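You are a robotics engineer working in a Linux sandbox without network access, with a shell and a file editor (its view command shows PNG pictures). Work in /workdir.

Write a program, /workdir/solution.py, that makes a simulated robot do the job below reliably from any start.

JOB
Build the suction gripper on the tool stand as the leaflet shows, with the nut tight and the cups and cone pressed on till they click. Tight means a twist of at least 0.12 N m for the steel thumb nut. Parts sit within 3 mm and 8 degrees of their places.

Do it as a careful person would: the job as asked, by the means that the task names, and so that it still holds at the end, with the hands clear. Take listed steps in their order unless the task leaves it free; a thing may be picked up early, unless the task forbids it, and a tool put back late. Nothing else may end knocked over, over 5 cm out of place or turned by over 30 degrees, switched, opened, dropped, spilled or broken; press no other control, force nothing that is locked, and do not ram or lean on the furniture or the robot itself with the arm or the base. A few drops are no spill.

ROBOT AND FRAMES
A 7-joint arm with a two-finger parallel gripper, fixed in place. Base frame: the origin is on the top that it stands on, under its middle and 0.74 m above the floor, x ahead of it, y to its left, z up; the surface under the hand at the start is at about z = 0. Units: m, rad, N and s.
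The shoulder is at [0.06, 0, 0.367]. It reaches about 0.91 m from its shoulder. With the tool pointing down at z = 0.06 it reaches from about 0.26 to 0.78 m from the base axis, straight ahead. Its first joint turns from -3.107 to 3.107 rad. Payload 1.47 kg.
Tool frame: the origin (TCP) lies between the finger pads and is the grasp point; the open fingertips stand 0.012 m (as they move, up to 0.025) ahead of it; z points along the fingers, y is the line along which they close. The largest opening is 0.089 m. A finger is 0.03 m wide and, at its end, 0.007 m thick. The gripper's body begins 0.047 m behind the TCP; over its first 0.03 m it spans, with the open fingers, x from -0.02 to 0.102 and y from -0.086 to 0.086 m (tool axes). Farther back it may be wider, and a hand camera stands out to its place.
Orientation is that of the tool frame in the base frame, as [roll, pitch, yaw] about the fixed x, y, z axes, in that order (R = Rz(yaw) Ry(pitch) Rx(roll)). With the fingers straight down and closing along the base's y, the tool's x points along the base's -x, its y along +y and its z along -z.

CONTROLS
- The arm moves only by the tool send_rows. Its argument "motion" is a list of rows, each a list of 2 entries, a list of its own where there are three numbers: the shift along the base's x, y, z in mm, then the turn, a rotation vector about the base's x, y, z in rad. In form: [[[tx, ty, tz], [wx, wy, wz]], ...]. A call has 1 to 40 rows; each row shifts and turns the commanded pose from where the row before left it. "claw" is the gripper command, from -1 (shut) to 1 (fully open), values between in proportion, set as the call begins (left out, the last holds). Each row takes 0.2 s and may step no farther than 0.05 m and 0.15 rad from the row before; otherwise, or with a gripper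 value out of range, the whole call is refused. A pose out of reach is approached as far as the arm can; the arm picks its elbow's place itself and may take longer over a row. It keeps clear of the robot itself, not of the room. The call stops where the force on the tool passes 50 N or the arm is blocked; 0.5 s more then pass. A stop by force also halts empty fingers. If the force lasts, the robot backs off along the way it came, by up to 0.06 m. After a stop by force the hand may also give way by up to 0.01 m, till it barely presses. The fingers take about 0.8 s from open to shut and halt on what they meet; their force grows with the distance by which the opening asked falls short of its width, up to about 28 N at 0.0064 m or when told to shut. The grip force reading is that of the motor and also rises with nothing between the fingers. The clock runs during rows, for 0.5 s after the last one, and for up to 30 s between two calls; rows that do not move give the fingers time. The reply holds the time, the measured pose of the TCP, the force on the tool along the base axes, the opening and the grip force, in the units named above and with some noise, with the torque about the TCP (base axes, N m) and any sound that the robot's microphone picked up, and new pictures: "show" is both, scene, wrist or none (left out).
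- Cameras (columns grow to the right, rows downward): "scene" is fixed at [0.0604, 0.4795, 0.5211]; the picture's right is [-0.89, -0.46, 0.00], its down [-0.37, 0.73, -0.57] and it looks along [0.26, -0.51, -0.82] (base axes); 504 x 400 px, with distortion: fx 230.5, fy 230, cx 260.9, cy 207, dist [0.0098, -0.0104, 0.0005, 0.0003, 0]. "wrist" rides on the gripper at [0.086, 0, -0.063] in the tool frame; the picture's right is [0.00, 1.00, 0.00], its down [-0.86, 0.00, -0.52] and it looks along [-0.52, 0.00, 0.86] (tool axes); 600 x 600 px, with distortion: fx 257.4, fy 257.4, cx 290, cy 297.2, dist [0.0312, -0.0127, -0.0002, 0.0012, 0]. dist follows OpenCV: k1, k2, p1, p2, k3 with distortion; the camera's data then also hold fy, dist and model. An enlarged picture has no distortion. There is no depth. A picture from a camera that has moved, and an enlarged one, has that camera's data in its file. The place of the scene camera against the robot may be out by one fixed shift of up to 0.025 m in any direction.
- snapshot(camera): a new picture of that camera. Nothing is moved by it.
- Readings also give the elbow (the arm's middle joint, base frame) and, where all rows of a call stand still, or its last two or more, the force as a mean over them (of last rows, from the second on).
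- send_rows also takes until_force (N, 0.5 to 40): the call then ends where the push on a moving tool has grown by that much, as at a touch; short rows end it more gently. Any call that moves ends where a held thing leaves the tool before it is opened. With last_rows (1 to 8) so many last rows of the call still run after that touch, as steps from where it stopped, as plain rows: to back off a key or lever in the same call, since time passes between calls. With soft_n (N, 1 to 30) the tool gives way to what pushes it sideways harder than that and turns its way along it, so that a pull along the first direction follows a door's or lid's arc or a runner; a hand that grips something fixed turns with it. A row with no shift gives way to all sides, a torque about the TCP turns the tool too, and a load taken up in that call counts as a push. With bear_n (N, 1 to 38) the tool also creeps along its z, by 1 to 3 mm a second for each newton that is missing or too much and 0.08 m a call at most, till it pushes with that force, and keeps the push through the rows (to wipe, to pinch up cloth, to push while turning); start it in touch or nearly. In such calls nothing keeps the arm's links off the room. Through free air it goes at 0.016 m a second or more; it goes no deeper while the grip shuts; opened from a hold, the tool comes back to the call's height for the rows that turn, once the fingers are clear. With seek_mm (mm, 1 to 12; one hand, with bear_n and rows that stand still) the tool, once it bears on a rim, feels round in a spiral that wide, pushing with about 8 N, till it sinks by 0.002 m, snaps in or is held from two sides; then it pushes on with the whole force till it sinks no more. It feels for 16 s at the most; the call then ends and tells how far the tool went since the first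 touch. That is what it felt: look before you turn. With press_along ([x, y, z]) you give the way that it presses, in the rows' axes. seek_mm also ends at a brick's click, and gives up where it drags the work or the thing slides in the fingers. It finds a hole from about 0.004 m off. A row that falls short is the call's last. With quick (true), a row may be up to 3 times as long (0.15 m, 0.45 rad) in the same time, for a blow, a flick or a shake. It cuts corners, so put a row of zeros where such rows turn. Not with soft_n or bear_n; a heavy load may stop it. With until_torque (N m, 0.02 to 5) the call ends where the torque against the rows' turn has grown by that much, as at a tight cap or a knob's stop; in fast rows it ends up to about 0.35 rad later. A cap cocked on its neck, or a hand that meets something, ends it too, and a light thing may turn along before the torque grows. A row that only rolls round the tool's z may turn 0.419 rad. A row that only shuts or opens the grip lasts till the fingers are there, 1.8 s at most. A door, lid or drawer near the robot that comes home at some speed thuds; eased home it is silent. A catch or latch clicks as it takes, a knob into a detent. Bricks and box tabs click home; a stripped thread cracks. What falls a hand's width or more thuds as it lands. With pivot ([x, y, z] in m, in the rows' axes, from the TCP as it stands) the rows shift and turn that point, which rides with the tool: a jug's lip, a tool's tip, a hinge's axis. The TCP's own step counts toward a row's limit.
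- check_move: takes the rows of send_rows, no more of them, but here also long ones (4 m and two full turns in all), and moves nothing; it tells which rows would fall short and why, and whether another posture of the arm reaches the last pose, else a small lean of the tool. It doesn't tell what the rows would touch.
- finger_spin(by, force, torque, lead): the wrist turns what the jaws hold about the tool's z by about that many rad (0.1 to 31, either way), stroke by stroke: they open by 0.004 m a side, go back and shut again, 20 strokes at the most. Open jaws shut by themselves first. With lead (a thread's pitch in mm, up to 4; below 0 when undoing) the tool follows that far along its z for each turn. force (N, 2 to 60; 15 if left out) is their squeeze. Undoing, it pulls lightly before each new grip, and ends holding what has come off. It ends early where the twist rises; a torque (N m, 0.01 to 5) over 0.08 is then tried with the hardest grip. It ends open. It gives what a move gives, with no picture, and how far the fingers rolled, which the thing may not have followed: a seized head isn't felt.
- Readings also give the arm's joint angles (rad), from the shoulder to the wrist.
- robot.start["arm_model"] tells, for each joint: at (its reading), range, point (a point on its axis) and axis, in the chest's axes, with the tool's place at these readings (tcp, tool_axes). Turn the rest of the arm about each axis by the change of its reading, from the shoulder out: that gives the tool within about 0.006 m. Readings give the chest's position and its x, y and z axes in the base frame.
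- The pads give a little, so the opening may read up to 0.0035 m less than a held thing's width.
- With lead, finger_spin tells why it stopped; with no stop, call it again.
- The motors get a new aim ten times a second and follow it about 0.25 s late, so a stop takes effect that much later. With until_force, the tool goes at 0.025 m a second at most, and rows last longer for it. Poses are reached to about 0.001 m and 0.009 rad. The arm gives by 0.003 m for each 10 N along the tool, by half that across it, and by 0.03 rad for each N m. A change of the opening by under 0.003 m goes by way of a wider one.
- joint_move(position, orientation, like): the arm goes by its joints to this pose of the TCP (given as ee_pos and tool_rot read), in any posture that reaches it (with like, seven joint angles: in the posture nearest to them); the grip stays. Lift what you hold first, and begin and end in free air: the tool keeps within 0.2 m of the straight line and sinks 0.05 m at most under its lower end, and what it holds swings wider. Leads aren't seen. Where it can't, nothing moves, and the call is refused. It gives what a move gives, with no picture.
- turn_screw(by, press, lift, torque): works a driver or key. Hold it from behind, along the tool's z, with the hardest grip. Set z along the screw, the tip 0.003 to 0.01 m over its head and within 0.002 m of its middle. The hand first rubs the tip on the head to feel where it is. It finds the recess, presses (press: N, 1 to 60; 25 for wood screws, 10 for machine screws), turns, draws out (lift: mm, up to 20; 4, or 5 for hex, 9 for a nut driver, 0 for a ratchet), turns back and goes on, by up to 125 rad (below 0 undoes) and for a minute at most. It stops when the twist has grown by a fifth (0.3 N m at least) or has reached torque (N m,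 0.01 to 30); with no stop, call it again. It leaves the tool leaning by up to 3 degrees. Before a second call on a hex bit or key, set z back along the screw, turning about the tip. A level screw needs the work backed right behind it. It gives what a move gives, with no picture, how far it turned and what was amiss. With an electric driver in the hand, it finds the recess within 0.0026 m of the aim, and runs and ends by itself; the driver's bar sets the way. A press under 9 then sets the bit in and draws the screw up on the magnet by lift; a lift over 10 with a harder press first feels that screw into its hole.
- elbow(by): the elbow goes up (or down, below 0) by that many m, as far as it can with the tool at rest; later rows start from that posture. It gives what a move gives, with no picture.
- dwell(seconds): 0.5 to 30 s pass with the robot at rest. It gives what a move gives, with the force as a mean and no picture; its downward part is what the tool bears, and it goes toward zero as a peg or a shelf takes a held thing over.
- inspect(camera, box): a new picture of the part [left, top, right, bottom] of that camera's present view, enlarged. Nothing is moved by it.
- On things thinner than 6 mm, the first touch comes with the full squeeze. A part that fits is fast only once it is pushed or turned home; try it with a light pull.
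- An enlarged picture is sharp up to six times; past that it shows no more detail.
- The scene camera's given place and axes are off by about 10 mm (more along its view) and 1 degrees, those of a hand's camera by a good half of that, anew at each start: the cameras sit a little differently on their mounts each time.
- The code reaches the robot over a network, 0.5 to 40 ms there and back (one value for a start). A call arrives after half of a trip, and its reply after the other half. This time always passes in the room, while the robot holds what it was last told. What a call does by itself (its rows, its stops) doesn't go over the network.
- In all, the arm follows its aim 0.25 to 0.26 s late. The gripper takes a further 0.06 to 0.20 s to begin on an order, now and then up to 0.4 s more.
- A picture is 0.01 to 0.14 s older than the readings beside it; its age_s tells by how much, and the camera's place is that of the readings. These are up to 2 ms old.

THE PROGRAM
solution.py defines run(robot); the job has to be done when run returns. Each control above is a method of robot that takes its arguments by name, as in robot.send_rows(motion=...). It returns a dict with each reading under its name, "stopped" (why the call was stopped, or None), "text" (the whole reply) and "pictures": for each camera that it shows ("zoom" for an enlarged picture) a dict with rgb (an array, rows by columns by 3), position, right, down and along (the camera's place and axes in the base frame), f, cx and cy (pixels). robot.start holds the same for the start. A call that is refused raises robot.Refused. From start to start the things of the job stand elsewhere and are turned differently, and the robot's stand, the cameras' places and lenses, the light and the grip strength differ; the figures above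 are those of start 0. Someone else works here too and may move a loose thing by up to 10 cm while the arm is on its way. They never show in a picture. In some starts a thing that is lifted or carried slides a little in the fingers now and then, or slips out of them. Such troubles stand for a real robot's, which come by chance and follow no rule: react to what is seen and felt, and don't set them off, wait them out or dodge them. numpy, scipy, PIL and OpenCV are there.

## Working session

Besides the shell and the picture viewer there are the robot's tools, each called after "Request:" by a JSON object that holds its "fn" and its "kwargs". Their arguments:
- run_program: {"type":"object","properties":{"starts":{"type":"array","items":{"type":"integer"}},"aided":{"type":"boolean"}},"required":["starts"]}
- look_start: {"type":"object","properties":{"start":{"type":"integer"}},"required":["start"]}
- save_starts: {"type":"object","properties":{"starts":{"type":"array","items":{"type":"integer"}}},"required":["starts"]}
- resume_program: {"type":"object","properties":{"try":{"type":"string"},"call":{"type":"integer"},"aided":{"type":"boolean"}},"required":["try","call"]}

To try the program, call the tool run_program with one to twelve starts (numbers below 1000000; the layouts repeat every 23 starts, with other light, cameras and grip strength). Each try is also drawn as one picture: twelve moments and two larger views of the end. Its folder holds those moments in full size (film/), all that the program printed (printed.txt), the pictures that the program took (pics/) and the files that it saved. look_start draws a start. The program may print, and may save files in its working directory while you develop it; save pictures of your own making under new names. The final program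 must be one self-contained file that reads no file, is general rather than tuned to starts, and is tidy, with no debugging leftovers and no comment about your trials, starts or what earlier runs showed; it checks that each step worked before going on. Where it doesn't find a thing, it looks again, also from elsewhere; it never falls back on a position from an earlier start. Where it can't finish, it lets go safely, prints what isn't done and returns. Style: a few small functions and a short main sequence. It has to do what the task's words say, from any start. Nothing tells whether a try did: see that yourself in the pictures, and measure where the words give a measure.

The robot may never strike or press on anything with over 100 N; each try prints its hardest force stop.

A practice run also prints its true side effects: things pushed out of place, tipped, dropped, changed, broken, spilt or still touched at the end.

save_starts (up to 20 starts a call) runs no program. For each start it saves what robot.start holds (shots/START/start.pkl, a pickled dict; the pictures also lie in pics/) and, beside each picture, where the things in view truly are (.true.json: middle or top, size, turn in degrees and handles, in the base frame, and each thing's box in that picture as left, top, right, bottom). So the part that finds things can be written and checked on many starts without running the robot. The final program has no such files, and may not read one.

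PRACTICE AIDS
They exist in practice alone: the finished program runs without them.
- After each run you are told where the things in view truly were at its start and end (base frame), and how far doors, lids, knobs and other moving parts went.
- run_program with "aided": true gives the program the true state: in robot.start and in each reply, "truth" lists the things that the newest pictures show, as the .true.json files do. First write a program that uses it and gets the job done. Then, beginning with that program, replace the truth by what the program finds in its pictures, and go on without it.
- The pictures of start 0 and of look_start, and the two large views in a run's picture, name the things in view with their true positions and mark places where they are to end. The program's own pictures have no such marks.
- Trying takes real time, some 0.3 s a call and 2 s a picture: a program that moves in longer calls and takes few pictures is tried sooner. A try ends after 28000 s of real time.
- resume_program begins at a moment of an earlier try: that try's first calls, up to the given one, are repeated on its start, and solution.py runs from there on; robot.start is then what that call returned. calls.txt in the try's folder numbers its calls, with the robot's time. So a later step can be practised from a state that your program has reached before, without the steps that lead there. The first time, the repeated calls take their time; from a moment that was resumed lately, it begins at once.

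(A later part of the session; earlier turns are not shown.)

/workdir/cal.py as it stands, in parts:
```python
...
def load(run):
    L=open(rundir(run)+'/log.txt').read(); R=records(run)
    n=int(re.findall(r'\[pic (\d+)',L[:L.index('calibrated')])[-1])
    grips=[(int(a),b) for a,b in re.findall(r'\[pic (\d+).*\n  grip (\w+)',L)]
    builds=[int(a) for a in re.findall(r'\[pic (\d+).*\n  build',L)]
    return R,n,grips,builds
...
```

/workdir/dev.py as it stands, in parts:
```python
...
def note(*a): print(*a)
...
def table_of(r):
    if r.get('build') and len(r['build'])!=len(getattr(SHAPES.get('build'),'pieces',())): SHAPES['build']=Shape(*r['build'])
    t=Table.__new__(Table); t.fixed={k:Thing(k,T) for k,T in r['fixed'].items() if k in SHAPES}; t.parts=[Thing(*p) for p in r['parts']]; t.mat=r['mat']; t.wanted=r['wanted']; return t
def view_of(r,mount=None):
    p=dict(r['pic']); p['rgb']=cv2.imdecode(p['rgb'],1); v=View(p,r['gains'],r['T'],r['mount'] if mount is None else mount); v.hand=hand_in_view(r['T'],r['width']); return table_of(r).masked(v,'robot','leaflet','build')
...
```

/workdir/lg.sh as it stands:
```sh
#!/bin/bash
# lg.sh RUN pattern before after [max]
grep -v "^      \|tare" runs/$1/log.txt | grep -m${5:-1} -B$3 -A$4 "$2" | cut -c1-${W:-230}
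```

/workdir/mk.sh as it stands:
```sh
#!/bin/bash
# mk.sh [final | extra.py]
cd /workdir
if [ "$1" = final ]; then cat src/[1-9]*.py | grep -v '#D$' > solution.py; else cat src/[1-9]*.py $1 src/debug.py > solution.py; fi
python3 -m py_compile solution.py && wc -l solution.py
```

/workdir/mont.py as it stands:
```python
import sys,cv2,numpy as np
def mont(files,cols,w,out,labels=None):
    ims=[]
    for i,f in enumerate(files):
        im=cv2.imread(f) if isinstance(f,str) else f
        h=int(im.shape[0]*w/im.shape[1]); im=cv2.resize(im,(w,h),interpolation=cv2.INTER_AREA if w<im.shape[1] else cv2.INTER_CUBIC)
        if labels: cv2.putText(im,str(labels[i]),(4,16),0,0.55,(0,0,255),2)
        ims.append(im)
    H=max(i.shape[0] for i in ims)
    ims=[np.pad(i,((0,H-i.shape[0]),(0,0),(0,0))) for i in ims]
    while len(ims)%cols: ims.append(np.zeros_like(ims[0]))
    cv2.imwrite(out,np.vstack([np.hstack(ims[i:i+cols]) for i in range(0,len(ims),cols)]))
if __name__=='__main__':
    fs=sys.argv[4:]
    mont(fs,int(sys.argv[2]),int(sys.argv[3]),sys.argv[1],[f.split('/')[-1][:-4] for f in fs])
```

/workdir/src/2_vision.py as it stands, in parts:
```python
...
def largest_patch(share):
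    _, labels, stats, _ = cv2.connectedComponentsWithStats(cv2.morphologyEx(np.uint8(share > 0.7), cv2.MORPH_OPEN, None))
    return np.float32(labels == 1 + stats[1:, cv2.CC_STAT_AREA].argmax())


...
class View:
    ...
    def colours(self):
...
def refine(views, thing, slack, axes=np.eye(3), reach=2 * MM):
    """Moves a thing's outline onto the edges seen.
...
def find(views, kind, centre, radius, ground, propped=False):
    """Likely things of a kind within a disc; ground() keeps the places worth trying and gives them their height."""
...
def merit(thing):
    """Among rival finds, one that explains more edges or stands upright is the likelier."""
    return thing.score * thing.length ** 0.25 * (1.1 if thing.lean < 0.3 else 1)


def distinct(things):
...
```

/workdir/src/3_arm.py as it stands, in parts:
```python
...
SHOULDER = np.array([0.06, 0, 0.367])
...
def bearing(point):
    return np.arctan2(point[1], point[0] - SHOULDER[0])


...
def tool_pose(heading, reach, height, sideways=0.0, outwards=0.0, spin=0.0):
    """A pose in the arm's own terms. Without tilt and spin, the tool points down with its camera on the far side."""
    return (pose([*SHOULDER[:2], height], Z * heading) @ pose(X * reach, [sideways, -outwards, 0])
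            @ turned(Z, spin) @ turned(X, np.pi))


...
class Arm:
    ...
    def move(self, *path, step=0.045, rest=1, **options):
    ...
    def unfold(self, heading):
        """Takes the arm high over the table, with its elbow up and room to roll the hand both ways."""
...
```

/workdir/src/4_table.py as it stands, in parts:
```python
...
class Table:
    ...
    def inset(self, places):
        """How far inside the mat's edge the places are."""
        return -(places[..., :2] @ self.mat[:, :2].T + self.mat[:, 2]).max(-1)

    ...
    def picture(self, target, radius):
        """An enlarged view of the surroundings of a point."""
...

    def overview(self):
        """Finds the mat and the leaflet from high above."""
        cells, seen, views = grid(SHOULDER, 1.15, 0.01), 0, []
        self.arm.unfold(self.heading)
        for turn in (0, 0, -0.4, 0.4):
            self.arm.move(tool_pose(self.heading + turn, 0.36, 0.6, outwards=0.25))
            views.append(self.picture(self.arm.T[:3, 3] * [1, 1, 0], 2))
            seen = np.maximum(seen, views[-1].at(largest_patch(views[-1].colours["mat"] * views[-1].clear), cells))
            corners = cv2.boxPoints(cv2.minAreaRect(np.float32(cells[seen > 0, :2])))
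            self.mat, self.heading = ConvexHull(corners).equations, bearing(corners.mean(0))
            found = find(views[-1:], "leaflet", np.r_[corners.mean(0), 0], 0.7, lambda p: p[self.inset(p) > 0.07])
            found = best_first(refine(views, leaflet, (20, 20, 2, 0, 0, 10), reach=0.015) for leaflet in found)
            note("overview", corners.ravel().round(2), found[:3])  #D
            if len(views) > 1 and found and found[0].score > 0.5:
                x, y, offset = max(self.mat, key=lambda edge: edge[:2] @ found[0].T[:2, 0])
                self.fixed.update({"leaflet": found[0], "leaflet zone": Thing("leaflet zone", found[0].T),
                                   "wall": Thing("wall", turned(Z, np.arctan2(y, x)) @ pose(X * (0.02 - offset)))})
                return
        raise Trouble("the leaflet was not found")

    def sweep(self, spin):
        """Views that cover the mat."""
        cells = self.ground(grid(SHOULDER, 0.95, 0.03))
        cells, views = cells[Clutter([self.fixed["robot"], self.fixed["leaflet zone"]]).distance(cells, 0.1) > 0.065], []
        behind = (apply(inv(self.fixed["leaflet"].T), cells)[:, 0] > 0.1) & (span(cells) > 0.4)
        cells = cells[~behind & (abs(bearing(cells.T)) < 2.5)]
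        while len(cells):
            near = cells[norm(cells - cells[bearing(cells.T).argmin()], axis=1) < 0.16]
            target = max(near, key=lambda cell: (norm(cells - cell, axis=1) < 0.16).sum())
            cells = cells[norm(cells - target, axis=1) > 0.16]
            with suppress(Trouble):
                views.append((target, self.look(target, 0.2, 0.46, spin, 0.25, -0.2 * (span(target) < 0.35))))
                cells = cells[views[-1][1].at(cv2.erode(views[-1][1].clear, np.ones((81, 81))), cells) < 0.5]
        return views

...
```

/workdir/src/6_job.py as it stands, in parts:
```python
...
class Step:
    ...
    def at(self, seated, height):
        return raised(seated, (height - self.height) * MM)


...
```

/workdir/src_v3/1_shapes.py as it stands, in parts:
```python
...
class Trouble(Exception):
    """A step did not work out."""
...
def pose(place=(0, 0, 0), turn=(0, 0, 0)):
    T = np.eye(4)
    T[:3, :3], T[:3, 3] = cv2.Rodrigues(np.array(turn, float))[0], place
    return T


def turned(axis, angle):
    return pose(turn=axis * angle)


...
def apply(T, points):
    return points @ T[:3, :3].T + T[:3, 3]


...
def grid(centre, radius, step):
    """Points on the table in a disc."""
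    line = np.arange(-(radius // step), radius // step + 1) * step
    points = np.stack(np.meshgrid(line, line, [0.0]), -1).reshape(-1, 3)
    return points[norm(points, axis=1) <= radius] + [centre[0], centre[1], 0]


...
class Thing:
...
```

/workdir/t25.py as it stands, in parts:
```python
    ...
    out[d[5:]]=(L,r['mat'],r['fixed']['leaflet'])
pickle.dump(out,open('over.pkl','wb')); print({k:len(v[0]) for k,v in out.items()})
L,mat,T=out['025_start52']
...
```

View /workdir/view/a.png

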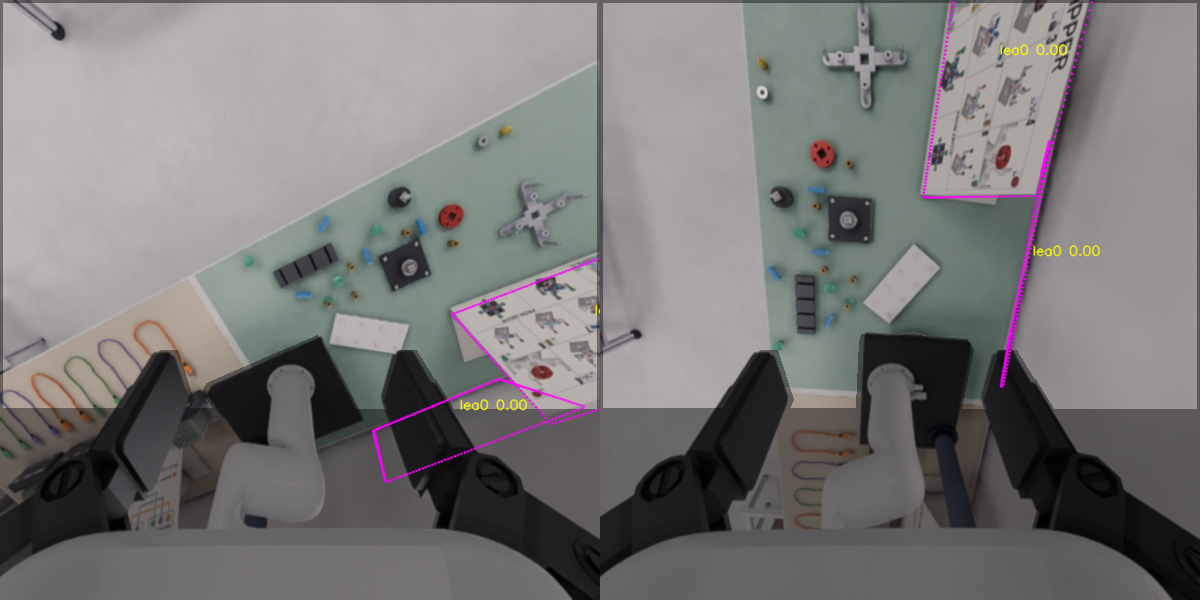

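```bash
cd /workdir && cat > e4.py <<'E'
s=open('src/4_table.py').read()
a=s.index('    def overview'); b=s.index('    def sweep')
new='''    def overview(self):
        """Finds the mat and the leaflet from high above."""
        cells, seen, views = grid(SHOULDER, 1.15, 0.01), 0, []
        self.arm.unfold(self.heading)
        for turn in (0, 0, -0.35, 0.35):
            self.arm.move(tool_pose(self.heading + turn, 0.36, 0.6, outwards=0.25))
            views.append(self.picture(self.arm.T[:3, 3] * [1, 1, 0], 2))
            seen = np.maximum(seen, views[-1].at(largest_patch(views[-1].colours["mat"] * views[-1].clear), cells))
            corners = cv2.boxPoints(cv2.minAreaRect(np.float32(cells[seen > 0, :2])))
            self.mat, self.heading = ConvexHull(corners).equations, bearing(corners.mean(0))
            note("overview", corners.ravel().round(2))  #D
        self.find_leaflet(views, np.r_[corners.mean(0), 0])

    def find_leaflet(self, views, centre):
        """The leaflet faces the mat, and the mat's edge behind it runs along a wall."""
        found = (find([view], "leaflet", centre, 0.7, lambda places: places[self.inset(places) > 0.07]) for view in views)
        found = (refine(views, leaflet, (20, 20, 2, 0, 0, 10), reach=0.015) for leaflet in itertools.chain(*found))
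        found = distinct(leaflet for leaflet in found if self.inset(apply(leaflet.T, -0.25 * X)) > 0)
        note("leaflets", [(t, merit(t).round(2)) for t in found[:3]])  #D
        if not found or found[0].score < 0.45:
            raise Trouble("the leaflet was not found")
        x, y, offset = max(self.mat, key=lambda edge: edge[:2] @ found[0].T[:2, 0])
        self.fixed.update({"leaflet": found[0], "leaflet zone": Thing("leaflet zone", found[0].T),
                           "wall": Thing("wall", turned(Z, np.arctan2(y, x)) @ pose(X * (0.02 - offset)))})

'''
open('src/4_table.py','w').write(s[:a]+new+s[b:])
E
python3 e4.py; cat > t26.py <<'E'
from dev import *
import dev
O=pickle.load(open('over.pkl','rb'))
for k in list(O)[8+int(sys.argv[1])::2]:
    L,mat,T=O[k]; tb=table_of(L[0]); tb.mat=mat; g=grid(SHOULDER,1.1,.02); c=g[tb.inset(g)>0].mean(0); t=time.time()
    dev.note=lambda *a:print(k,[(str(t)[8:-1].replace(' l0.0',''),m) for t,m in a[1][:2]],end=' ')
    try: tb.find_leaflet([view_of(r) for r in L],c); F=tb.fixed['leaflet'].T; print('d=%.0f'%(norm((F-T)[:3,3])*1000),'front %.2f'%tb.inset(apply(F,-.25*X)),'%.0fs'%(time.time()-t))
    except Trouble as e: print(e)
E
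python3 t26.py 0 > o0.txt & python3 t26.py 1 > o1.txt; wait; sort o0.txt o1.txt
```

```text
021_start10 [('-74.5 -601.8 139.0 y179.3 s0.71', 0.96), ('233.4 -63.2 115.5 y1.8 s0.25', 0.33)] d=0 front 0.24 2s
021_start11 [('500.5 -78.9 131.6 y-94.5 s0.75', 1.02)] d=0 front 0.23 1s
021_start14 [('-34.4 -620.7 123.9 y176.1 s0.71', 0.93), ('-109.9 -528.5 134.1 y-75.2 s0.24', 0.32)] d=0 front 0.20 2s
021_start4 [('-65.4 -541.2 136.0 y178.9 s0.72', 1.0), ('-12.6 -377.8 128.5 y85.5 s0.18', 0.26)] d=1 front 0.22 1s
021_start5 [('280.3 -361.9 134.6 y-131.1 s0.75', 1.03)] d=0 front 0.22 1s
021_start6 [('-64.2 -687.2 135.3 y176.8 s0.70', 0.98)] d=1 front 0.17 2s
021_start7 [('-91.2 -560.5 126.9 y178.6 s0.66', 0.87), ('207.8 -141.4 118.1 y12.2 s0.15', 0.2)] d=0 front 0.24 1s
021_start9 [('-45.5 -546.7 142.5 y-177.9 s0.63', 0.86), ('217.9 -197.0 134.8 y11.9 s0.15', 0.21)] d=0 front 0.21 1s
022_start11 [('500.4 -79.6 132.4 y-94.5 s0.75', 1.02)] d=0 front 0.22 1s
022_start12 [('502.2 -59.5 133.7 y-86.0 s0.72', 0.96)] d=0 front 0.20 1s
022_start17 [('-47.6 -586.5 132.5 y-179.9 s0.71', 0.97)] d=0 front 0.21 2s
022_start2 [('-17.8 -577.7 126.1 y179.8 s0.70', 0.98)] d=0 front 0.17 2s
022_start21 [('-51.7 -479.6 126.8 y173.9 s0.67', 0.94), ('373.9 -178.5 132.0 y-89.5 s0.11', 0.15)] d=9 front 0.22 1s
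022_start22 [('-28.1 -507.6 139.7 y175.9 s0.70', 0.99), ('330.5 -225.0 137.1 y93.0 s0.13', 0.18)] d=1 front 0.18 2s
022_start29 [('-61.1 -688.5 150.2 y177.4 s0.77', 1.08), ('15.5 -317.3 145.4 y-39.2 s0.13', 0.2)] d=0 front 0.16 3s
022_start5 [('280.5 -361.9 135.9 y-131.2 s0.75', 1.02)] d=0 front 0.22 1s
023_start0 [('607.1 -63.5 144.4 y-86.7 s0.70', 0.97)] d=0 front 0.23 1s
023_start13 [('402.3 -402.7 138.9 y-134.3 s0.59', 0.81)] d=0 front 0.17 1s
023_start16 [('288.6 -413.5 139.5 y-133.8 s0.74', 0.83)] d=0 front 0.25 1s
023_start18 [('322.1 -381.8 135.0 y-138.7 s0.65', 0.93)] d=0 front 0.20 2s
023_start22 [('-27.7 -507.6 139.0 y175.8 s0.71', 1.01), ('335.2 -219.5 130.4 y95.7 s0.12', 0.17)] d=0 front 0.18 2s
023_start29 [('-60.9 -689.0 146.4 y177.4 s0.73', 1.02), ('14.0 -324.3 147.6 y-38.1 s0.14', 0.22)] d=0 front 0.16 3s
023_start5 [('280.7 -362.0 134.6 y-131.1 s0.75', 1.02)] d=0 front 0.22 1s
023_start8 [('386.2 -525.5 159.6 y-143.2 s0.83', 1.12), ('384.0 -526.9 143.5 y-143.3 s0.76', 1.04)] d=4 front 0.23 2s
024_start19 [('-33.0 -585.2 137.5 y-176.2 s0.69', 0.94), ('-28.2 -621.5 152.9 y-176.1 s0.57', 0.76)] d=0 front 0.21 1s
024_start20 [('562.5 -70.0 131.8 y-93.2 s0.68', 0.97)] d=0 front 0.22 1s
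024_start28 [('275.8 -369.9 138.4 y-131.4 s0.72', 0.97), ('380.1 135.8 139.9 y-39.6 s0.07', 0.1)] d=0 front 0.22 2s
024_start38 [('-19.8 -525.2 124.0 y-169.3 s0.64', 0.9)] d=0 front 0.18 2s
024_start39 [('285.0 -414.3 135.5 y-132.9 s0.76', 1.05), ('408.4 228.8 133.3 y-32.2 s0.11', 0.16)] d=3 front 0.25 1s
024_start47 [('-65.3 -479.8 130.6 y179.9 s0.65', 0.88)] d=0 front 0.23 1s
024_start49 [('287.0 -404.2 137.4 y-132.7 s0.64', 0.85), ('442.9 223.4 127.3 y-37.9 s0.06', 0.09)] d=0 front 0.23 1s
024_start8 [('384.3 -526.4 143.6 y-143.3 s0.75', 1.04)] d=0 front 0.22 2s
025_start50 [('-68.2 -532.1 140.2 y178.3 s0.76', 1.0), ('391.6 137.5 133.0 y-0.4 s0.21', 0.28)] d=0 front 0.22 1s
025_start52 [('-54.7 -694.8 123.2 y177.2 s0.75', 0.94), ('-65.1 -727.6 135.9 y172.7 s0.32', 0.39)] d=454 front 0.17 2s
025_start53 [('-90.0 -558.0 138.5 y178.7 s0.73', 1.01)] d=0 front 0.24 1s
025_start55 [('-47.9 -554.4 131.1 y-178.2 s0.71', 0.9), ('415.1 20.5 135.3 y-0.5 s0.21', 0.29)] d=0 front 0.21 1s
025_start56 [('-83.3 -609.3 126.1 y179.9 s0.63', 0.81), ('235.4 -261.5 128.7 y-0.0 s0.22', 0.31)] d=0 front 0.24 2s
025_start57 [('503.7 -68.6 128.5 y-94.1 s0.71', 0.9)] d=0 front 0.23 1s
025_start58 [('508.2 -61.1 135.2 y-85.8 s0.72', 1.02)] d=0 front 0.21 1s
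025_start60 [('-38.4 -610.5 131.5 y176.0 s0.73', 0.99), ('235.4 -68.9 124.5 y-1.6 s0.22', 0.3)] d=0 front 0.19 2s
```

```bash
cd /workdir && ./mk.sh
```

```text
1633 solution.py
```

Request:
{"fn": "run_program", "kwargs": {"starts": [52,63,67,68,71,74,82,86], "aided": true}}

```text
start 52: the program ran to its end; ended at 1613 s after 1080 calls; force stops 0; side effects: none; picture: runs/026_start52/film.png
truly, at the start (base frame, m): wrist adapter middle [0.364, -0.455, 0.036], turned -61.0 degrees; gripper cross middle [0.17, -0.747, 0.025], turned -175.0 degrees; vacuum manifold middle [0.264, -0.558, 0.007], turned -141.0 degrees; air bridge middle [0.275, -0.478, 0.014], turned -180.0 degrees; filter sleeve middle [0.278, -0.44, 0.013], turned 165.0 degrees; air bridge middle [0.248, -0.134, 0.014], turned -118.0 degrees; filter sleeve middle [0.182, -0.258, 0.013], turned -128.0 degrees; air bridge middle [0.393, -0.261, 0.014], turned -56.0 degrees; filter sleeve middle [0.261, -0.28, 0.013], turned -28.0 degrees; air bridge middle [0.269, -0.328, 0.014], turned 0.0 degrees; suction cup middle [0.394, -0.046, 0.015], turned 63.0 degrees; suction cup middle [0.32, -0.372, 0.015], turned 64.0 degrees; suction cup middle [0.243, -0.233, 0.015], turned -137.0 degrees; suction cup middle [0.195, -0.185, 0.015], turned 137.0 degrees; slotted rest middle [0.315, -0.172, 0.009], turned 90.0 degrees
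truly, at the end (base frame, m): wrist adapter middle [0.195, -0.413, 0.07], turned -90.0 degrees; gripper cross middle [0.195, -0.413, 0.081], turned -90.0 degrees; vacuum manifold middle [0.195, -0.413, 0.073], turned 180.0 degrees; filter sleeve middle [0.274, -0.413, 0.079], turned -31.0 degrees; air bridge middle [0.159, -0.413, 0.082], turned 180.0 degrees; filter sleeve middle [0.195, -0.492, 0.079], turned 147.0 degrees; air bridge middle [0.195, -0.449, 0.082], turned -90.0 degrees; filter sleeve middle [0.195, -0.334, 0.079], turned -147.0 degrees; air bridge middle [0.195, -0.377, 0.082], turned -90.0 degrees; filter sleeve middle [0.116, -0.413, 0.079], turned -55.0 degrees; air bridge middle [0.231, -0.413, 0.082], turned 0.0 degrees; steel thumb nut middle [0.195, -0.413, 0.086], turned 42.0 degrees; centring cone middle [0.195, -0.413, 0.108], turned -165.0 degrees; suction cup middle [0.195, -0.492, 0.108], turned -3.0 degrees; suction cup middle [0.274, -0.413, 0.108], turned 104.0 degrees; suction cup middle [0.195, -0.334, 0.108], turned -157.0 degrees
The suction gripper is built.

start 63: the program ran to its end; ended at 1719 s after 1109 calls; force stops 0; side effects: none; picture: runs/026_start63/film.png
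truly, at the start (base frame, m): wrist adapter middle [0.083, -0.327, 0.036], turned -179.0 degrees; gripper cross middle [0.189, -0.618, 0.025], turned 93.0 degrees; vacuum manifold middle [0.38, -0.466, 0.007], turned 68.0 degrees; filter sleeve middle [0.427, 0.02, 0.013], turned 179.0 degrees; air bridge middle [0.354, 0.045, 0.014], turned -25.0 degrees; filter sleeve middle [0.117, -0.177, 0.013], turned -103.0 degrees; air bridge middle [0.234, -0.22, 0.014], turned -12.0 degrees; filter sleeve middle [0.351, -0.211, 0.013], turned -21.0 degrees; air bridge middle [0.402, -0.218, 0.014], turned -8.0 degrees; filter sleeve middle [0.361, -0.271, 0.013], turned 26.0 degrees; air bridge middle [0.453, -0.304, 0.014], turned -81.0 degrees; steel thumb nut middle [0.373, -0.36, 0.007], turned 41.0 degrees; centring cone middle [0.283, -0.46, 0.014], turned -91.0 degrees; suction cup middle [0.42, -0.079, 0.015], turned -1.0 degrees; suction cup middle [0.159, -0.312, 0.015], turned 122.0 degrees; suction cup middle [0.287, -0.288, 0.025], turned -111.0 degrees
truly, at the end (base frame, m): wrist adapter middle [0.245, -0.313, 0.07], turned -89.0 degrees; gripper cross middle [0.245, -0.313, 0.081], turned 91.0 degrees; vacuum manifold middle [0.245, -0.313, 0.073], turned 91.0 degrees; filter sleeve middle [0.244, -0.234, 0.079], turned 119.0 degrees; air bridge middle [0.246, -0.349, 0.082], turned 91.0 degrees; filter sleeve middle [0.166, -0.314, 0.079], turned -105.0 degrees; air bridge middle [0.245, -0.277, 0.082], turned -89.0 degrees; filter sleeve middle [0.247, -0.392, 0.079], turned -54.0 degrees; air bridge middle [0.281, -0.312, 0.082], turned 1.0 degrees; filter sleeve middle [0.324, -0.311, 0.079], turned 73.0 degrees; air bridge middle [0.209,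 -0.314, 0.082], turned 1.0 degrees; steel thumb nut middle [0.245, -0.313, 0.086], turned 30.0 degrees; centring cone middle [0.245, -0.313, 0.108], turned -90.0 degrees; suction cup middle [0.166, -0.314, 0.108], turned -61.0 degrees; suction cup middle [0.244, -0.234, 0.108], turned 140.0 degrees; suction cup middle [0.324, -0.312, 0.108], turned -150.0 degrees
The suction gripper is built.

start 67: the program ran to its end; ended at 1613 s after 1094 calls; force stops 0; side effects: none; picture: runs/026_start67/film.png
truly, at the start (base frame, m): wrist adapter middle [0.417, -0.277, 0.036], turned 137.0 degrees; gripper cross middle [0.173, -0.469, 0.025], turned 69.0 degrees; vacuum manifold middle [0.416, -0.546, 0.007], turned -172.0 degrees; filter sleeve middle [0.404, 0.101, 0.013], turned -101.0 degrees; air bridge middle [0.467, -0.07, 0.014], turned -99.0 degrees; filter sleeve middle [0.329, -0.344, 0.013], turned 119.0 degrees; air bridge middle [0.295, -0.144, 0.014], turned 121.0 degrees; filter sleeve middle [0.092, -0.206, 0.013], turned -16.0 degrees; air bridge middle [0.44, -0.131, 0.014], turned 154.0 degrees; filter sleeve middle [0.307, -0.047, 0.013], turned -80.0 degrees; air bridge middle [0.425, 0.029, 0.014], turned -46.0 degrees; steel thumb nut middle [0.327, -0.503, 0.007], turned 103.0 degrees; centring cone middle [0.444, -0.685, 0.014], turned 91.0 degrees; suction cup middle [0.339, -0.286, 0.015], turned 139.0 degrees; suction cup middle [0.383, -0.204, 0.015], turned -58.0 degrees; suction cup middle [0.415, 0.158, 0.015], turned 22.0 degrees
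truly, at the end (base frame, m): wrist adapter middle [0.245, -0.263, 0.07], turned 90.0 degrees; gripper cross middle [0.245, -0.263, 0.081], turned 90.0 degrees; vacuum manifold middle [0.245, -0.263, 0.073], turned -180.0 degrees; filter sleeve middle [0.245, -0.342, 0.079], turned 174.0 degrees; air bridge middle [0.245, -0.227, 0.082], turned -90.0 degrees; filter sleeve middle [0.323, -0.263, 0.079], turned 122.0 degrees; air bridge middle [0.281, -0.263, 0.082], turned 179.0 degrees; filter sleeve middle [0.166, -0.263, 0.079], turned 5.0 degrees; air bridge middle [0.209, -0.263, 0.082], turned -179.0 degrees; filter sleeve middle [0.245, -0.184, 0.079], turned -124.0 degrees; air bridge middle [0.245, -0.299, 0.082], turned -90.0 degrees; steel thumb nut middle [0.245, -0.263, 0.086], turned 107.0 degrees; centring cone middle [0.245, -0.263, 0.108], turned 96.0 degrees; suction cup middle [0.245, -0.184, 0.108], turned 141.0 degrees; suction cup middle [0.166, -0.263, 0.108], turned -104.0 degrees; suction cup middle [0.245, -0.342, 0.108], turned -67.0 degrees
The suction gripper is built.

start 68: the program ran to its end; ended at 2096 s after 1282 calls; force stops 0; side effects: none; picture: runs/026_start68/film.png
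truly, at the start (base frame, m): wrist adapter middle [0.36, -0.777, 0.036], turned -75.0 degrees; gripper cross middle [0.222, -0.598, 0.025], turned 176.0 degrees; vacuum manifold middle [0.413, -0.465, 0.007], turned -25.0 degrees; filter sleeve middle [0.375, 0.094, 0.013], turned 166.0 degrees; air bridge middle [0.147, -0.465, 0.014], turned 103.0 degrees; filter sleeve middle [0.341, 0.043, 0.013], turned 84.0 degrees; air bridge middle [0.353, -0.369, 0.014], turned 122.0 degrees; filter sleeve middle [0.282, -0.08, 0.013], turned 106.0 degrees; air bridge middle [0.389, -0.28, 0.014], turned 102.0 degrees; filter sleeve middle [0.3, -0.228, 0.013], turned 75.0 degrees; air bridge middle [0.32, -0.273, 0.014], turned -36.0 degrees; steel thumb nut middle [0.423, -0.543, 0.007], turned 28.0 degrees; centring cone middle [0.36, -0.535, 0.014], turned 7.0 degrees; suction cup middle [0.132, -0.361, 0.015], turned -118.0 degrees; suction cup middle [0.431, -0.048, 0.015], turned -70.0 degrees; suction cup middle [0.285, -0.402, 0.025], turned 115.0 degrees
truly, at the end (base frame, m): wrist adapter middle [0.245, -0.363, 0.07], turned -90.0 degrees; gripper cross middle [0.245, -0.363, 0.081], turned -180.0 degrees; vacuum manifold middle [0.245, -0.363, 0.073], turned 0.0 degrees; filter sleeve middle [0.245, -0.442, 0.079], turned 77.0 degrees; air bridge middle [0.209, -0.363, 0.082], turned 180.0 degrees; filter sleeve middle [0.245, -0.284, 0.079], turned 18.0 degrees; air bridge middle [0.244, -0.327, 0.082], turned 90.0 degrees; filter sleeve middle [0.166, -0.363, 0.079], turned 29.0 degrees; air bridge middle [0.245, -0.399, 0.082], turned 90.0 degrees; filter sleeve middle [0.323, -0.363, 0.079], turned 71.0 degrees; air bridge middle [0.28, -0.363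, 0.082], turned 0.0 degrees; steel thumb nut middle [0.245, -0.363, 0.086], turned 16.0 degrees; centring cone middle [0.245, -0.363, 0.108], turned 10.0 degrees; suction cup middle [0.166, -0.363, 0.108], turned -117.0 degrees; suction cup middle [0.245, -0.442, 0.108], turned -132.0 degrees; suction cup middle [0.324, -0.363, 0.108], turned 116.0 degrees
Setback: there is no room to put the adapter down
The suction gripper is built.

start 71: the program ran to its end; ended at 1539 s after 1008 calls; force stops 0; side effects: none; picture: runs/026_start71/film.png
truly, at the start (base frame, m): wrist adapter middle [0.208, -0.48, 0.036], turned 163.0 degrees; gripper cross middle [0.298, -0.668, 0.025], turned -132.0 degrees; vacuum manifold middle [0.378, -0.372, 0.007], turned 91.0 degrees; filter sleeve middle [0.341, -0.217, 0.013], turned -92.0 degrees; air bridge middle [0.341, -0.309, 0.014], turned 136.0 degrees; filter sleeve middle [0.339, 0.118, 0.013], turned -61.0 degrees; air bridge middle [0.38, 0.069, 0.014], turned 35.0 degrees; filter sleeve middle [0.447, -0.085, 0.013], turned 101.0 degrees; air bridge middle [0.416, -0.247, 0.014], turned 1.0 degrees; filter sleeve middle [0.305, -0.201, 0.013], turned -164.0 degrees; air bridge middle [0.395, -0.2, 0.014], turned 178.0 degrees; steel thumb nut middle [0.392, -0.476, 0.007], turned 36.0 degrees; centring cone middle [0.302, -0.429, 0.014], turned -135.0 degrees; suction cup middle [0.25, 0.108, 0.015], turned -44.0 degrees; suction cup middle [0.153, -0.319, 0.015], turned 112.0 degrees; suction cup middle [0.102, -0.444, 0.015], turned -48.0 degrees
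truly, at the end (base frame, m): wrist adapter middle [0.245, -0.313, 0.07], turned -180.0 degrees; gripper cross middle [0.245, -0.313, 0.081], turned -90.0 degrees; vacuum manifold middle [0.245, -0.313, 0.073], turned 90.0 degrees; filter sleeve middle [0.166, -0.313, 0.079], turned -125.0 degrees; air bridge middle [0.245, -0.277, 0.082], turned 91.0 degrees; filter sleeve middle [0.245, -0.392, 0.079], turned -146.0 degrees; air bridge middle [0.245, -0.349, 0.082], turned -90.0 degrees; filter sleeve middle [0.245, -0.234, 0.079], turned 75.0 degrees; air bridge middle [0.281, -0.313, 0.082], turned 0.0 degrees; filter sleeve middle [0.323, -0.313, 0.079], turned -170.0 degrees; air bridge middle [0.209, -0.313, 0.082], turned 180.0 degrees; steel thumb nut middle [0.245, -0.313, 0.086], turned 32.0 degrees; centring cone middle [0.245, -0.313, 0.108], turned -156.0 degrees; suction cup middle [0.245, -0.392, 0.108], turned -141.0 degrees; suction cup middle [0.166, -0.313, 0.108], turned 120.0 degrees; suction cup middle [0.324, -0.313, 0.108], turned -38.0 degrees
The suction gripper is built.

start 74: the program ran to its end; ended at 1753 s after 1141 calls; force stops 0; side effects: none; picture: runs/026_start74/film.png
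truly, at the start (base frame, m): wrist adapter middle [0.482, -0.102, 0.036], turned 114.0 degrees; gripper cross middle [0.562, -0.256, 0.025], turned -36.0 degrees; vacuum manifold middle [0.402, -0.201, 0.007], turned 125.0 degrees; filter sleeve middle [0.21, -0.027, 0.013], turned -145.0 degrees; air bridge middle [0.213, 0.201, 0.014], turned 139.0 degrees; filter sleeve middle [0.325, 0.107, 0.013], turned 162.0 degrees; air bridge middle [0.065, 0.269, 0.014], turned 69.0 degrees; filter sleeve middle [0.3, -0.185, 0.013], turned 124.0 degrees; air bridge middle [0.437, 0.117, 0.014], turned 130.0 degrees; filter sleeve middle [0.29, 0.356, 0.013], turned -76.0 degrees; air bridge middle [0.419, 0.207, 0.014], turned -72.0 degrees; steel thumb nut middle [0.701, -0.319, 0.007], turned -77.0 degrees; centring cone middle [0.734, -0.277, 0.014], turned 24.0 degrees; suction cup middle [0.408, -0.085, 0.015], turned -32.0 degrees; suction cup middle [0.307, -0.119, 0.015], turned -91.0 degrees; suction cup middle [0.271, -0.08, 0.015], turned -149.0 degrees
truly, at the end (base frame, m): wrist adapter middle [0.359, -0.013, 0.07], turned 136.0 degrees; gripper cross middle [0.359, -0.012, 0.081], turned -44.0 degrees; vacuum manifold middle [0.359, -0.012, 0.073], turned 136.0 degrees; filter sleeve middle [0.302, 0.042, 0.079], turned -112.0 degrees; air bridge middle [0.333, 0.012, 0.082], turned -44.0 degrees; filter sleeve middle [0.414, 0.045, 0.079], turned 154.0 degrees; air bridge middle [0.385, -0.037, 0.082], turned -44.0 degrees; filter sleeve middle [0.305, -0.07, 0.079], turned 156.0 degrees; air bridge middle [0.384, 0.014, 0.082], turned -134.0 degrees; filter sleeve middle [0.416, -0.067, 0.079], turned -138.0 degrees; air bridge middle [0.334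, -0.038, 0.082], turned -134.0 degrees; steel thumb nut middle [0.359, -0.013, 0.086], turned -52.0 degrees; centring cone middle [0.359, -0.013, 0.108], turned 50.0 degrees; suction cup middle [0.302, 0.042, 0.108], turned -9.0 degrees; suction cup middle [0.305, -0.069, 0.108], turned -84.0 degrees; suction cup middle [0.416, -0.067, 0.108], turned -64.0 degrees
The suction gripper is built.

start 82: the program ran to its end; ended at 1988 s after 1297 calls; force stops 0; side effects: none; picture: runs/026_start82/film.png
truly, at the start (base frame, m): wrist adapter middle [0.53, 0.027, 0.036], turned -81.0 degrees; gripper cross middle [0.61, -0.296, 0.025], turned 69.0 degrees; vacuum manifold middle [0.616, -0.015, 0.007], turned -143.0 degrees; filter sleeve middle [0.433, -0.085, 0.013], turned -169.0 degrees; air bridge middle [0.321, 0.294, 0.014], turned -152.0 degrees; filter sleeve middle [0.262, 0.056, 0.013], turned -142.0 degrees; air bridge middle [0.387, 0.11, 0.014], turned 11.0 degrees; filter sleeve middle [0.079, 0.327, 0.013], turned -173.0 degrees; air bridge middle [0.252, -0.006, 0.014], turned 118.0 degrees; filter sleeve middle [-0.006, 0.269, 0.013], turned -87.0 degrees; air bridge middle [0.186, 0.346, 0.014], turned -163.0 degrees; steel thumb nut middle [0.587, -0.101, 0.007], turned -172.0 degrees; centring cone middle [0.703, -0.117, 0.014], turned -171.0 degrees; suction cup middle [0.178, 0.111, 0.025], turned 11.0 degrees; suction cup middle [0.305, -0.101, 0.015], turned 108.0 degrees; suction cup middle [0.307, 0.101, 0.015], turned 95.0 degrees
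truly, at the end (base frame, m): wrist adapter middle [0.359, -0.012, 0.07], turned -136.0 degrees; gripper cross middle [0.359, -0.012, 0.081], turned -136.0 degrees; vacuum manifold middle [0.359, -0.012, 0.073], turned -136.0 degrees; filter sleeve middle [0.302, -0.067, 0.079], turned -162.0 degrees; air bridge middle [0.335, 0.014, 0.082], turned 133.0 degrees; filter sleeve middle [0.416, 0.042, 0.079], turned -152.0 degrees; air bridge middle [0.385, 0.012, 0.082], turned 43.0 degrees; filter sleeve middle [0.305, 0.045, 0.079], turned 107.0 degrees; air bridge middle [0.333, -0.037, 0.082], turned 44.0 degrees; filter sleeve middle [0.414, -0.069, 0.079], turned 157.0 degrees; air bridge middle [0.384, -0.038, 0.082], turned 133.0 degrees; steel thumb nut middle [0.359, -0.012, 0.086], turned -169.0 degrees; centring cone middle [0.359, -0.012, 0.108], turned -168.0 degrees; suction cup middle [0.305, 0.045, 0.108], turned 7.0 degrees; suction cup middle [0.416, 0.042, 0.108], turned 140.0 degrees; suction cup middle [0.302, -0.067, 0.108], turned 63.0 degrees
Setback: the part slipped out of the fingers
The suction gripper is built.

start 86: the program ran to its end; ended at 1781 s after 1142 calls; force stops 0; side effects: none; picture: runs/026_start86/film.png
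truly, at the start (base frame, m): wrist adapter middle [0.083, -0.327, 0.036], turned -179.0 degrees; gripper cross middle [0.189, -0.618, 0.025], turned 93.0 degrees; vacuum manifold middle [0.38, -0.466, 0.007], turned 68.0 degrees; filter sleeve middle [0.427, 0.02, 0.013], turned 179.0 degrees; air bridge middle [0.354, 0.045, 0.014], turned -25.0 degrees; filter sleeve middle [0.117, -0.177, 0.013], turned -103.0 degrees; air bridge middle [0.234, -0.22, 0.014], turned -12.0 degrees; filter sleeve middle [0.351, -0.211, 0.013], turned -21.0 degrees; air bridge middle [0.402, -0.218, 0.014], turned -8.0 degrees; filter sleeve middle [0.361, -0.271, 0.013], turned 26.0 degrees; air bridge middle [0.453, -0.304, 0.014], turned -81.0 degrees; steel thumb nut middle [0.373, -0.36, 0.007], turned 41.0 degrees; centring cone middle [0.283, -0.46, 0.014], turned -91.0 degrees; suction cup middle [0.42, -0.079, 0.015], turned -1.0 degrees; suction cup middle [0.159, -0.312, 0.015], turned 122.0 degrees; suction cup middle [0.287, -0.288, 0.025], turned -111.0 degrees
truly, at the end (base frame, m): wrist adapter middle [0.245, -0.312, 0.07], turned -179.0 degrees; gripper cross middle [0.245, -0.312, 0.081], turned 92.0 degrees; vacuum manifold middle [0.245, -0.312, 0.073], turned 91.0 degrees; filter sleeve middle [0.248, -0.391, 0.079], turned 104.0 degrees; air bridge middle [0.246, -0.348, 0.082], turned 91.0 degrees; filter sleeve middle [0.166, -0.315, 0.079], turned -102.0 degrees; air bridge middle [0.244, -0.277, 0.082], turned -88.0 degrees; filter sleeve middle [0.243, -0.234, 0.079], turned -38.0 degrees; air bridge middle [0.281, -0.311, 0.082], turned 1.0 degrees; filter sleeve middle [0.324, -0.31, 0.079], turned 62.0 degrees; air bridge middle [0.209,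 -0.314, 0.082], turned 1.0 degrees; steel thumb nut middle [0.245, -0.312, 0.086], turned 30.0 degrees; centring cone middle [0.245, -0.312, 0.108], turned -83.0 degrees; suction cup middle [0.166, -0.315, 0.108], turned -61.0 degrees; suction cup middle [0.324, -0.31, 0.108], turned 150.0 degrees; suction cup middle [0.248, -0.391, 0.108], turned -122.0 degrees
Setback: the cup is no longer where it was
The suction gripper is built.
```

```bash
cd /workdir; W=250 ./lg.sh 026_start68 "SETBACK" 10 14 1; for d in runs/02[456]*; do grep -m1 -A1 "^survey" $d/log.txt | tail -1 | sed "s/'//g" | cut -c1-240; done
```

```text
   [pic 34 t=272 real=379 q=[-1.3, 1.3, 0.1, 1.0, -0.2, 0.1, 0.0]]
  grip adapter(360.3 -776.9 35.5 y14.4 l0.0 s0.67) adapter(360.1 -777.7 35.5 y15.0 l0.0 s0.86) [-1.2029  0.8199  0.0306  0.0404  0.697   0.0579] [0. 0. 1.] [ 0.0132 -0.      0.0046] ([0.36, -0.777, 0.036], -75.0, 0)
  put down adapter(105.0 -660.0 35.9 y-44.2 l0.0 s0.00) [-1.49    0.651   0.0309 -0.4343  0.5439 -0.6781] 0.0004
   ! send_rows 287.9 [0.1124, -0.65, 0.0574] [-0.3 -0.3 -1.9]  stopped in row 7: the force on the tool changed by as much as was asked; the commanded pose now lies on the row's line, as far along as the tool got
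  put down adapter(360.0 -600.0 35.9 y-59.7 l0.0 s0.00) [-1.0876  0.6678  0.0309 -0.6787  0.1542 -1.3516] 0.0004
   ! send_rows 296.7 [0.3708, -0.5909, 0.0456] [ 0.5  0.4 -0.4]  stopped in row 9: the force on the tool changed by as much as was asked; the commanded pose now lies on the row's line, as far along as the tool got
  put down adapter(390.0 15.0 35.9 y178.2 l0.0 s0.00) [ 0.005   0.3319  0.0309  0.689  -0.0984  1.7084] 0.0004
   ! send_rows 313.6 [0.3909, 0.0003, 0.0454] [-0.6 -0.9  1. ]  stopped in row 9: the force on the tool changed by as much as was asked; the commanded pose now lies on the row's line, as far along as the tool got
  put down adapter(435.0 -240.0 35.9 y143.0 l0.0 s0.00) [-0.5993  0.4467  0.0309  0.69   -0.0913  1.698 ] 0.0004
   ! send_rows 323.8 [0.4298, -0.2514, 0.0455] [-0.5 -0.2 -0.1]  stopped in row 9: the force on the tool changed by as much as was asked; the commanded pose now lies on the row's line, as far along as the tool got
SETBACK there is no room to put the adapter down
  put down adapter(105.0 -660.0 35.9 y-44.2 l0.1 s0.00) [-1.4899  0.651   0.031  -0.4354  0.5417 -0.6789] 0.0004
   ! send_rows 340.5 [0.1113, -0.6502, 0.0453] [0.1 0.7 0.8]  stopped in row 9: the force on the tool changed by as much as was asked; the commanded pose now lies on the row's line, as far along as the tool got
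  put down adapter(390.0 15.0 35.9 y178.2 l0.1 s0.00) [ 0.005   0.3319  0.031   0.6883 -0.0961  1.7077] 0.0004
   ! send_rows 357.1 [0.3922, -0.0006, 0.0456] [-0.4 -1.2  0.8]  stopped in row 9: the force on the tool changed by as much as was asked; the commanded pose now lies on the row's line, as far along as the tool got
   elbow 0.06632289424928124 [0.099, 0.319, -0.815, 2.384, 0.45, 0.55, -0.513]
  put down adapter(360.0 -600.0 35.9 y-59.8 l0.1 s0.00) [-1.0875  0.6678  0.031  -0.6782  0.1519 -1.3524] 0.0004
   ! send_rows 375.1 [0.3726, -0.5909, 0.0456] [ 0.9 -0.2  1.3]  stopped in row 9: the force on the tool changed by as much as was asked; the commanded pose now lies on the row's line, as far along as the tool got
  put down adapter(435.0 -225.0 35.9 y49.1 l0.1 s0.00) [-0.5405  0.4238  0.031   0.0018  0.695   0.0006] 0.0004
   ! send_rows 385.6 [0.4235, -0.2178, 0.0458] [-0.5  0.2  0.8]  stopped in row 9: the force on the tool changed by as much as was asked; the commanded pose now lies on the row's line, as far along as the tool got
  put down adapter(435.0 -150.0 35.9 y58.3 l0.1 s0.00) [-0.3806  0.3904  0.031   0.0018  0.695   0.0006] 0.0004
   ! send_rows 392.5 [0.4225, -0.1452, 0.0456] [0.4 0.6 1. ]  stopped in row 9: the force on the tool changed by as much as was asked; the commanded pose now lies on the row's line, as far along as the tool got
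  put down adapter(120.0 -270.0 35.9 y-92.9 l0.1 s0.00) [-1.3039  0.2782  0.031  -0.688  -0.0981 -1.7143] 0.0004
   ! send_rows 405.4 [0.1342, -0.2695, 0.0455] [ 0.  -0.5  0.2]  stopped in row 9: the force on the tool changed by as much as was asked; the commanded pose now lies on the row's line, as far along as the tool got
   unreachable [ 0.2009  0.3872  0.031   0.6889 -0.0922  1.7019] would fall short: row 24, 25, 26, 27, 28, 29, 30, 31, 32 (row 24: joint 6, 7 at its end (1 is at the shoulder); short by 0.003 m and 0.052 rad; another posture of the arm reaches the la
    {cross: 0.84, adapter: 0.78 0.44/90, manifold: 0.90, bridge: 0.93 0.90 0.88 0.85, cup: 0.71 0.70 0.70 0.66, sleeve: 0.90 0.88 0.87 0.85, cone: 0.97, nut: 0.73 0.60/90 0.43/90 0.42/90}
    {cross: 0.84, adapter: 0.81 0.42/90, manifold: 0.87, bridge: 0.95 0.93 0.88 0.85 0.62/90, cup: 0.87 0.71 0.71 0.68, sleeve: 0.89 0.87 0.86 0.86, cone: 0.95 0.68/117, nut: 0.77 0.48/90 0.47/90 0.42/90}
    {cross: 0.82, adapter: 0.73 0.45/90, manifold: 0.83, bridge: 0.89 0.87 0.84 0.79, cup: 0.79 0.70 0.69 0.67/180, sleeve: 0.87 0.83 0.79 0.78, cone: 0.98, nut: 0.73 0.60/90 0.53/90 0.51/90 0.49/90 0.45/90 0.44/90}
    {cross: 0.76, adapter: 0.82, manifold: 0.88, bridge: 0.91 0.91 0.89 0.83 0.64/90 0.50/90, cup: 0.93 0.71 0.70 0.64, sleeve: 0.89 0.88 0.87 0.83, cone: 0.93, nut: 0.74}
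    {cross: 0.72, adapter: 0.79, manifold: 0.85, bridge: 0.94 0.92 0.89 0.81 0.68/90 0.54/90, cup: 0.70 0.70 0.69 0.66, sleeve: 0.89 0.85 0.85 0.85, cone: 0.97, nut: 0.76}
    {cross: 0.79, adapter: 0.75, manifold: 0.90, bridge: 0.94 0.93 0.90 0.89 0.57/90 0.56/90, cup: 0.75 0.73 0.73 0.71, sleeve: 0.91 0.91 0.90 0.78/90, cone: 0.95, nut: 0.77 0.72/90 0.70/90 0.67/90 0.67/90 0.65/90 0.64/90 0.63/90 0.61/90 0.
    {cross: 0.69, adapter: 0.70, manifold: 0.86, bridge: 0.94 0.93 0.92 0.91, cup: 0.93 0.69 0.68 0.65, sleeve: 0.87 0.84 0.84 0.82, cone: 0.95, nut: 0.72 0.65/90 0.63/90 0.62/90 0.57/90 0.52/90 0.51/90 0.48/90 0.47/90 0.42/90}
    {cross: 0.83, adapter: 0.76, manifold: 0.86, bridge: 0.92 0.91 0.88 0.86 0.67/90, cup: 0.71 0.71 0.68 0.67, sleeve: 0.87 0.85 0.83 0.82, cone: 0.94, nut: 0.75}
    {cross: 0.73, adapter: 0.76 0.46/113, manifold: 0.86, bridge: 0.92 0.90 0.90 0.89 0.64/90, cup: 0.70 0.70 0.69 0.66, sleeve: 0.87 0.86 0.86 0.86 0.53/90, cone: 0.97, nut: 0.76}
    {cross: , adapter: 0.43/113, manifold: , bridge: 0.97 0.96 0.86, cup: 0.71 0.69 0.69/180, sleeve: 0.86 0.82 0.43/90, cone: , nut: 0.47/90 0.46/90 0.42/90}
    {cross: 0.76, adapter: 0.71 0.48/90 0.43/90, manifold: 0.87, bridge: 0.90 0.87 0.86 0.82 0.64/90 0.63/90 0.56/90, cup: 0.76 0.71 0.68 0.64, sleeve: 0.84 0.82 0.81 0.80, cone: 0.90, nut: 0.77}
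    {cross: 0.80, adapter: 0.73, manifold: 0.81, bridge: 0.93 0.87 0.87 0.80 0.56/90, cup: 0.68 0.68 0.67 0.66, sleeve: 0.88 0.87 0.87 0.84, cone: 0.97, nut: 0.72}
    {cross: 0.79, adapter: 0.76 0.44/90, manifold: 0.89, bridge: 0.93 0.93 0.88 0.86 0.60/90, cup: 0.94 0.92 0.75 0.70, sleeve: 0.91 0.91 0.90 0.86, cone: 0.91, nut: 0.75 0.43/90}
    {cross: 0.78, adapter: 0.70 0.45/90, manifold: 0.92, bridge: 0.94 0.94 0.88 0.86 0.65/90, cup: 0.77 0.74 0.66 0.66 0.43/81, sleeve: 0.85 0.84 0.84 0.83, cone: 0.97, nut: 0.73 0.63/90 0.60/90 0.58/90 0.58/90 0.58/90 0.56/90 0.50/90 0.43/
    {cross: 0.81, adapter: 0.70, manifold: 0.88, bridge: 0.93 0.91 0.89 0.88, cup: 0.94 0.91 0.68 0.68, sleeve: 0.94 0.93 0.90 0.83, cone: 0.95, nut: 0.77 0.58/90 0.50/90 0.44/90}
    {cross: 0.79, adapter: 0.73 0.44/90 0.43/90, manifold: 0.85, bridge: 0.93 0.89 0.87 0.86 0.58/90, cup: 0.71 0.71 0.69 0.66, sleeve: 0.88 0.88 0.87 0.86, cone: 0.92 0.42/90, nut: 0.75}
    {cross: 0.81, adapter: 0.78, manifold: 0.92, bridge: 0.95 0.89 0.85 0.73, cup: 0.95 0.71 0.70/180 0.70, sleeve: 0.89 0.85 0.85 0.83, cone: 0.92, nut: 0.80 0.55/90 0.52/90 0.49/90 0.42/90}
    {cross: 0.74, adapter: 0.70 0.45/90, manifold: 0.85, bridge: 0.87 0.84 0.80 0.80/180 0.54/90 0.54/90 0.46/90, cup: 0.72 0.69 0.66 0.58, sleeve: 0.85 0.85 0.85 0.82, cone: 0.93, nut: 0.75 0.50/90}
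    {cross: 0.74, adapter: 0.81, manifold: 0.90, bridge: 0.93 0.93 0.92 0.90 0.55/90, cup: 0.82 0.76 0.74 0.73, sleeve: 0.91 0.91 0.91 0.90, cone: 0.91, nut: 0.73/90 0.72 0.68/90 0.64/90 0.64/90 0.63/90 0.62/90 0.62/90 0.56/90 0.46/90 0.44/
    {cross: 0.75, adapter: 0.69, manifold: 0.82, bridge: 0.95 0.94 0.87 0.86 0.59/90, cup: 0.92 0.68 0.66 0.65, sleeve: 0.81 0.79 0.79 0.79, cone: 0.91, nut: 0.73 0.54/90}
    {cross: 0.74, adapter: 0.72 0.42/90, manifold: 0.82, bridge: 0.94 0.91 0.90 0.86, cup: 0.67 0.66 0.64 0.63, sleeve: 0.86 0.85 0.83 0.82, cone: 0.92, nut: 0.69 0.43/90}
    {cross: 0.82, adapter: 0.74, manifold: 0.90, bridge: 0.91 0.89 0.89 0.83, cup: 0.95 0.71 0.70 0.69/180, sleeve: 0.90 0.89 0.89 0.89, cone: 0.98, nut: 0.77 0.61/90 0.59/90 0.59/90 0.58/90 0.55/90 0.55/90 0.55/90 0.54/90 0.53/90 0.53/90 0
    {cross: 0.78, adapter: 0.74, manifold: 0.84, bridge: 0.91 0.90 0.88 0.84 0.64/90 0.58/90, cup: 0.73 0.68 0.67 0.65, sleeve: 0.87 0.85 0.84 0.83, cone: 0.97, nut: 0.83 0.51/90}
    {cross: 0.72, adapter: 0.76, manifold: 0.87, bridge: 0.94 0.84 0.83 0.77/180 0.64/90, cup: 0.72 0.71 0.69 0.66, sleeve: 0.88 0.87 0.87 0.86 0.44/90, cone: 0.96, nut: 0.78 0.46/90}
```

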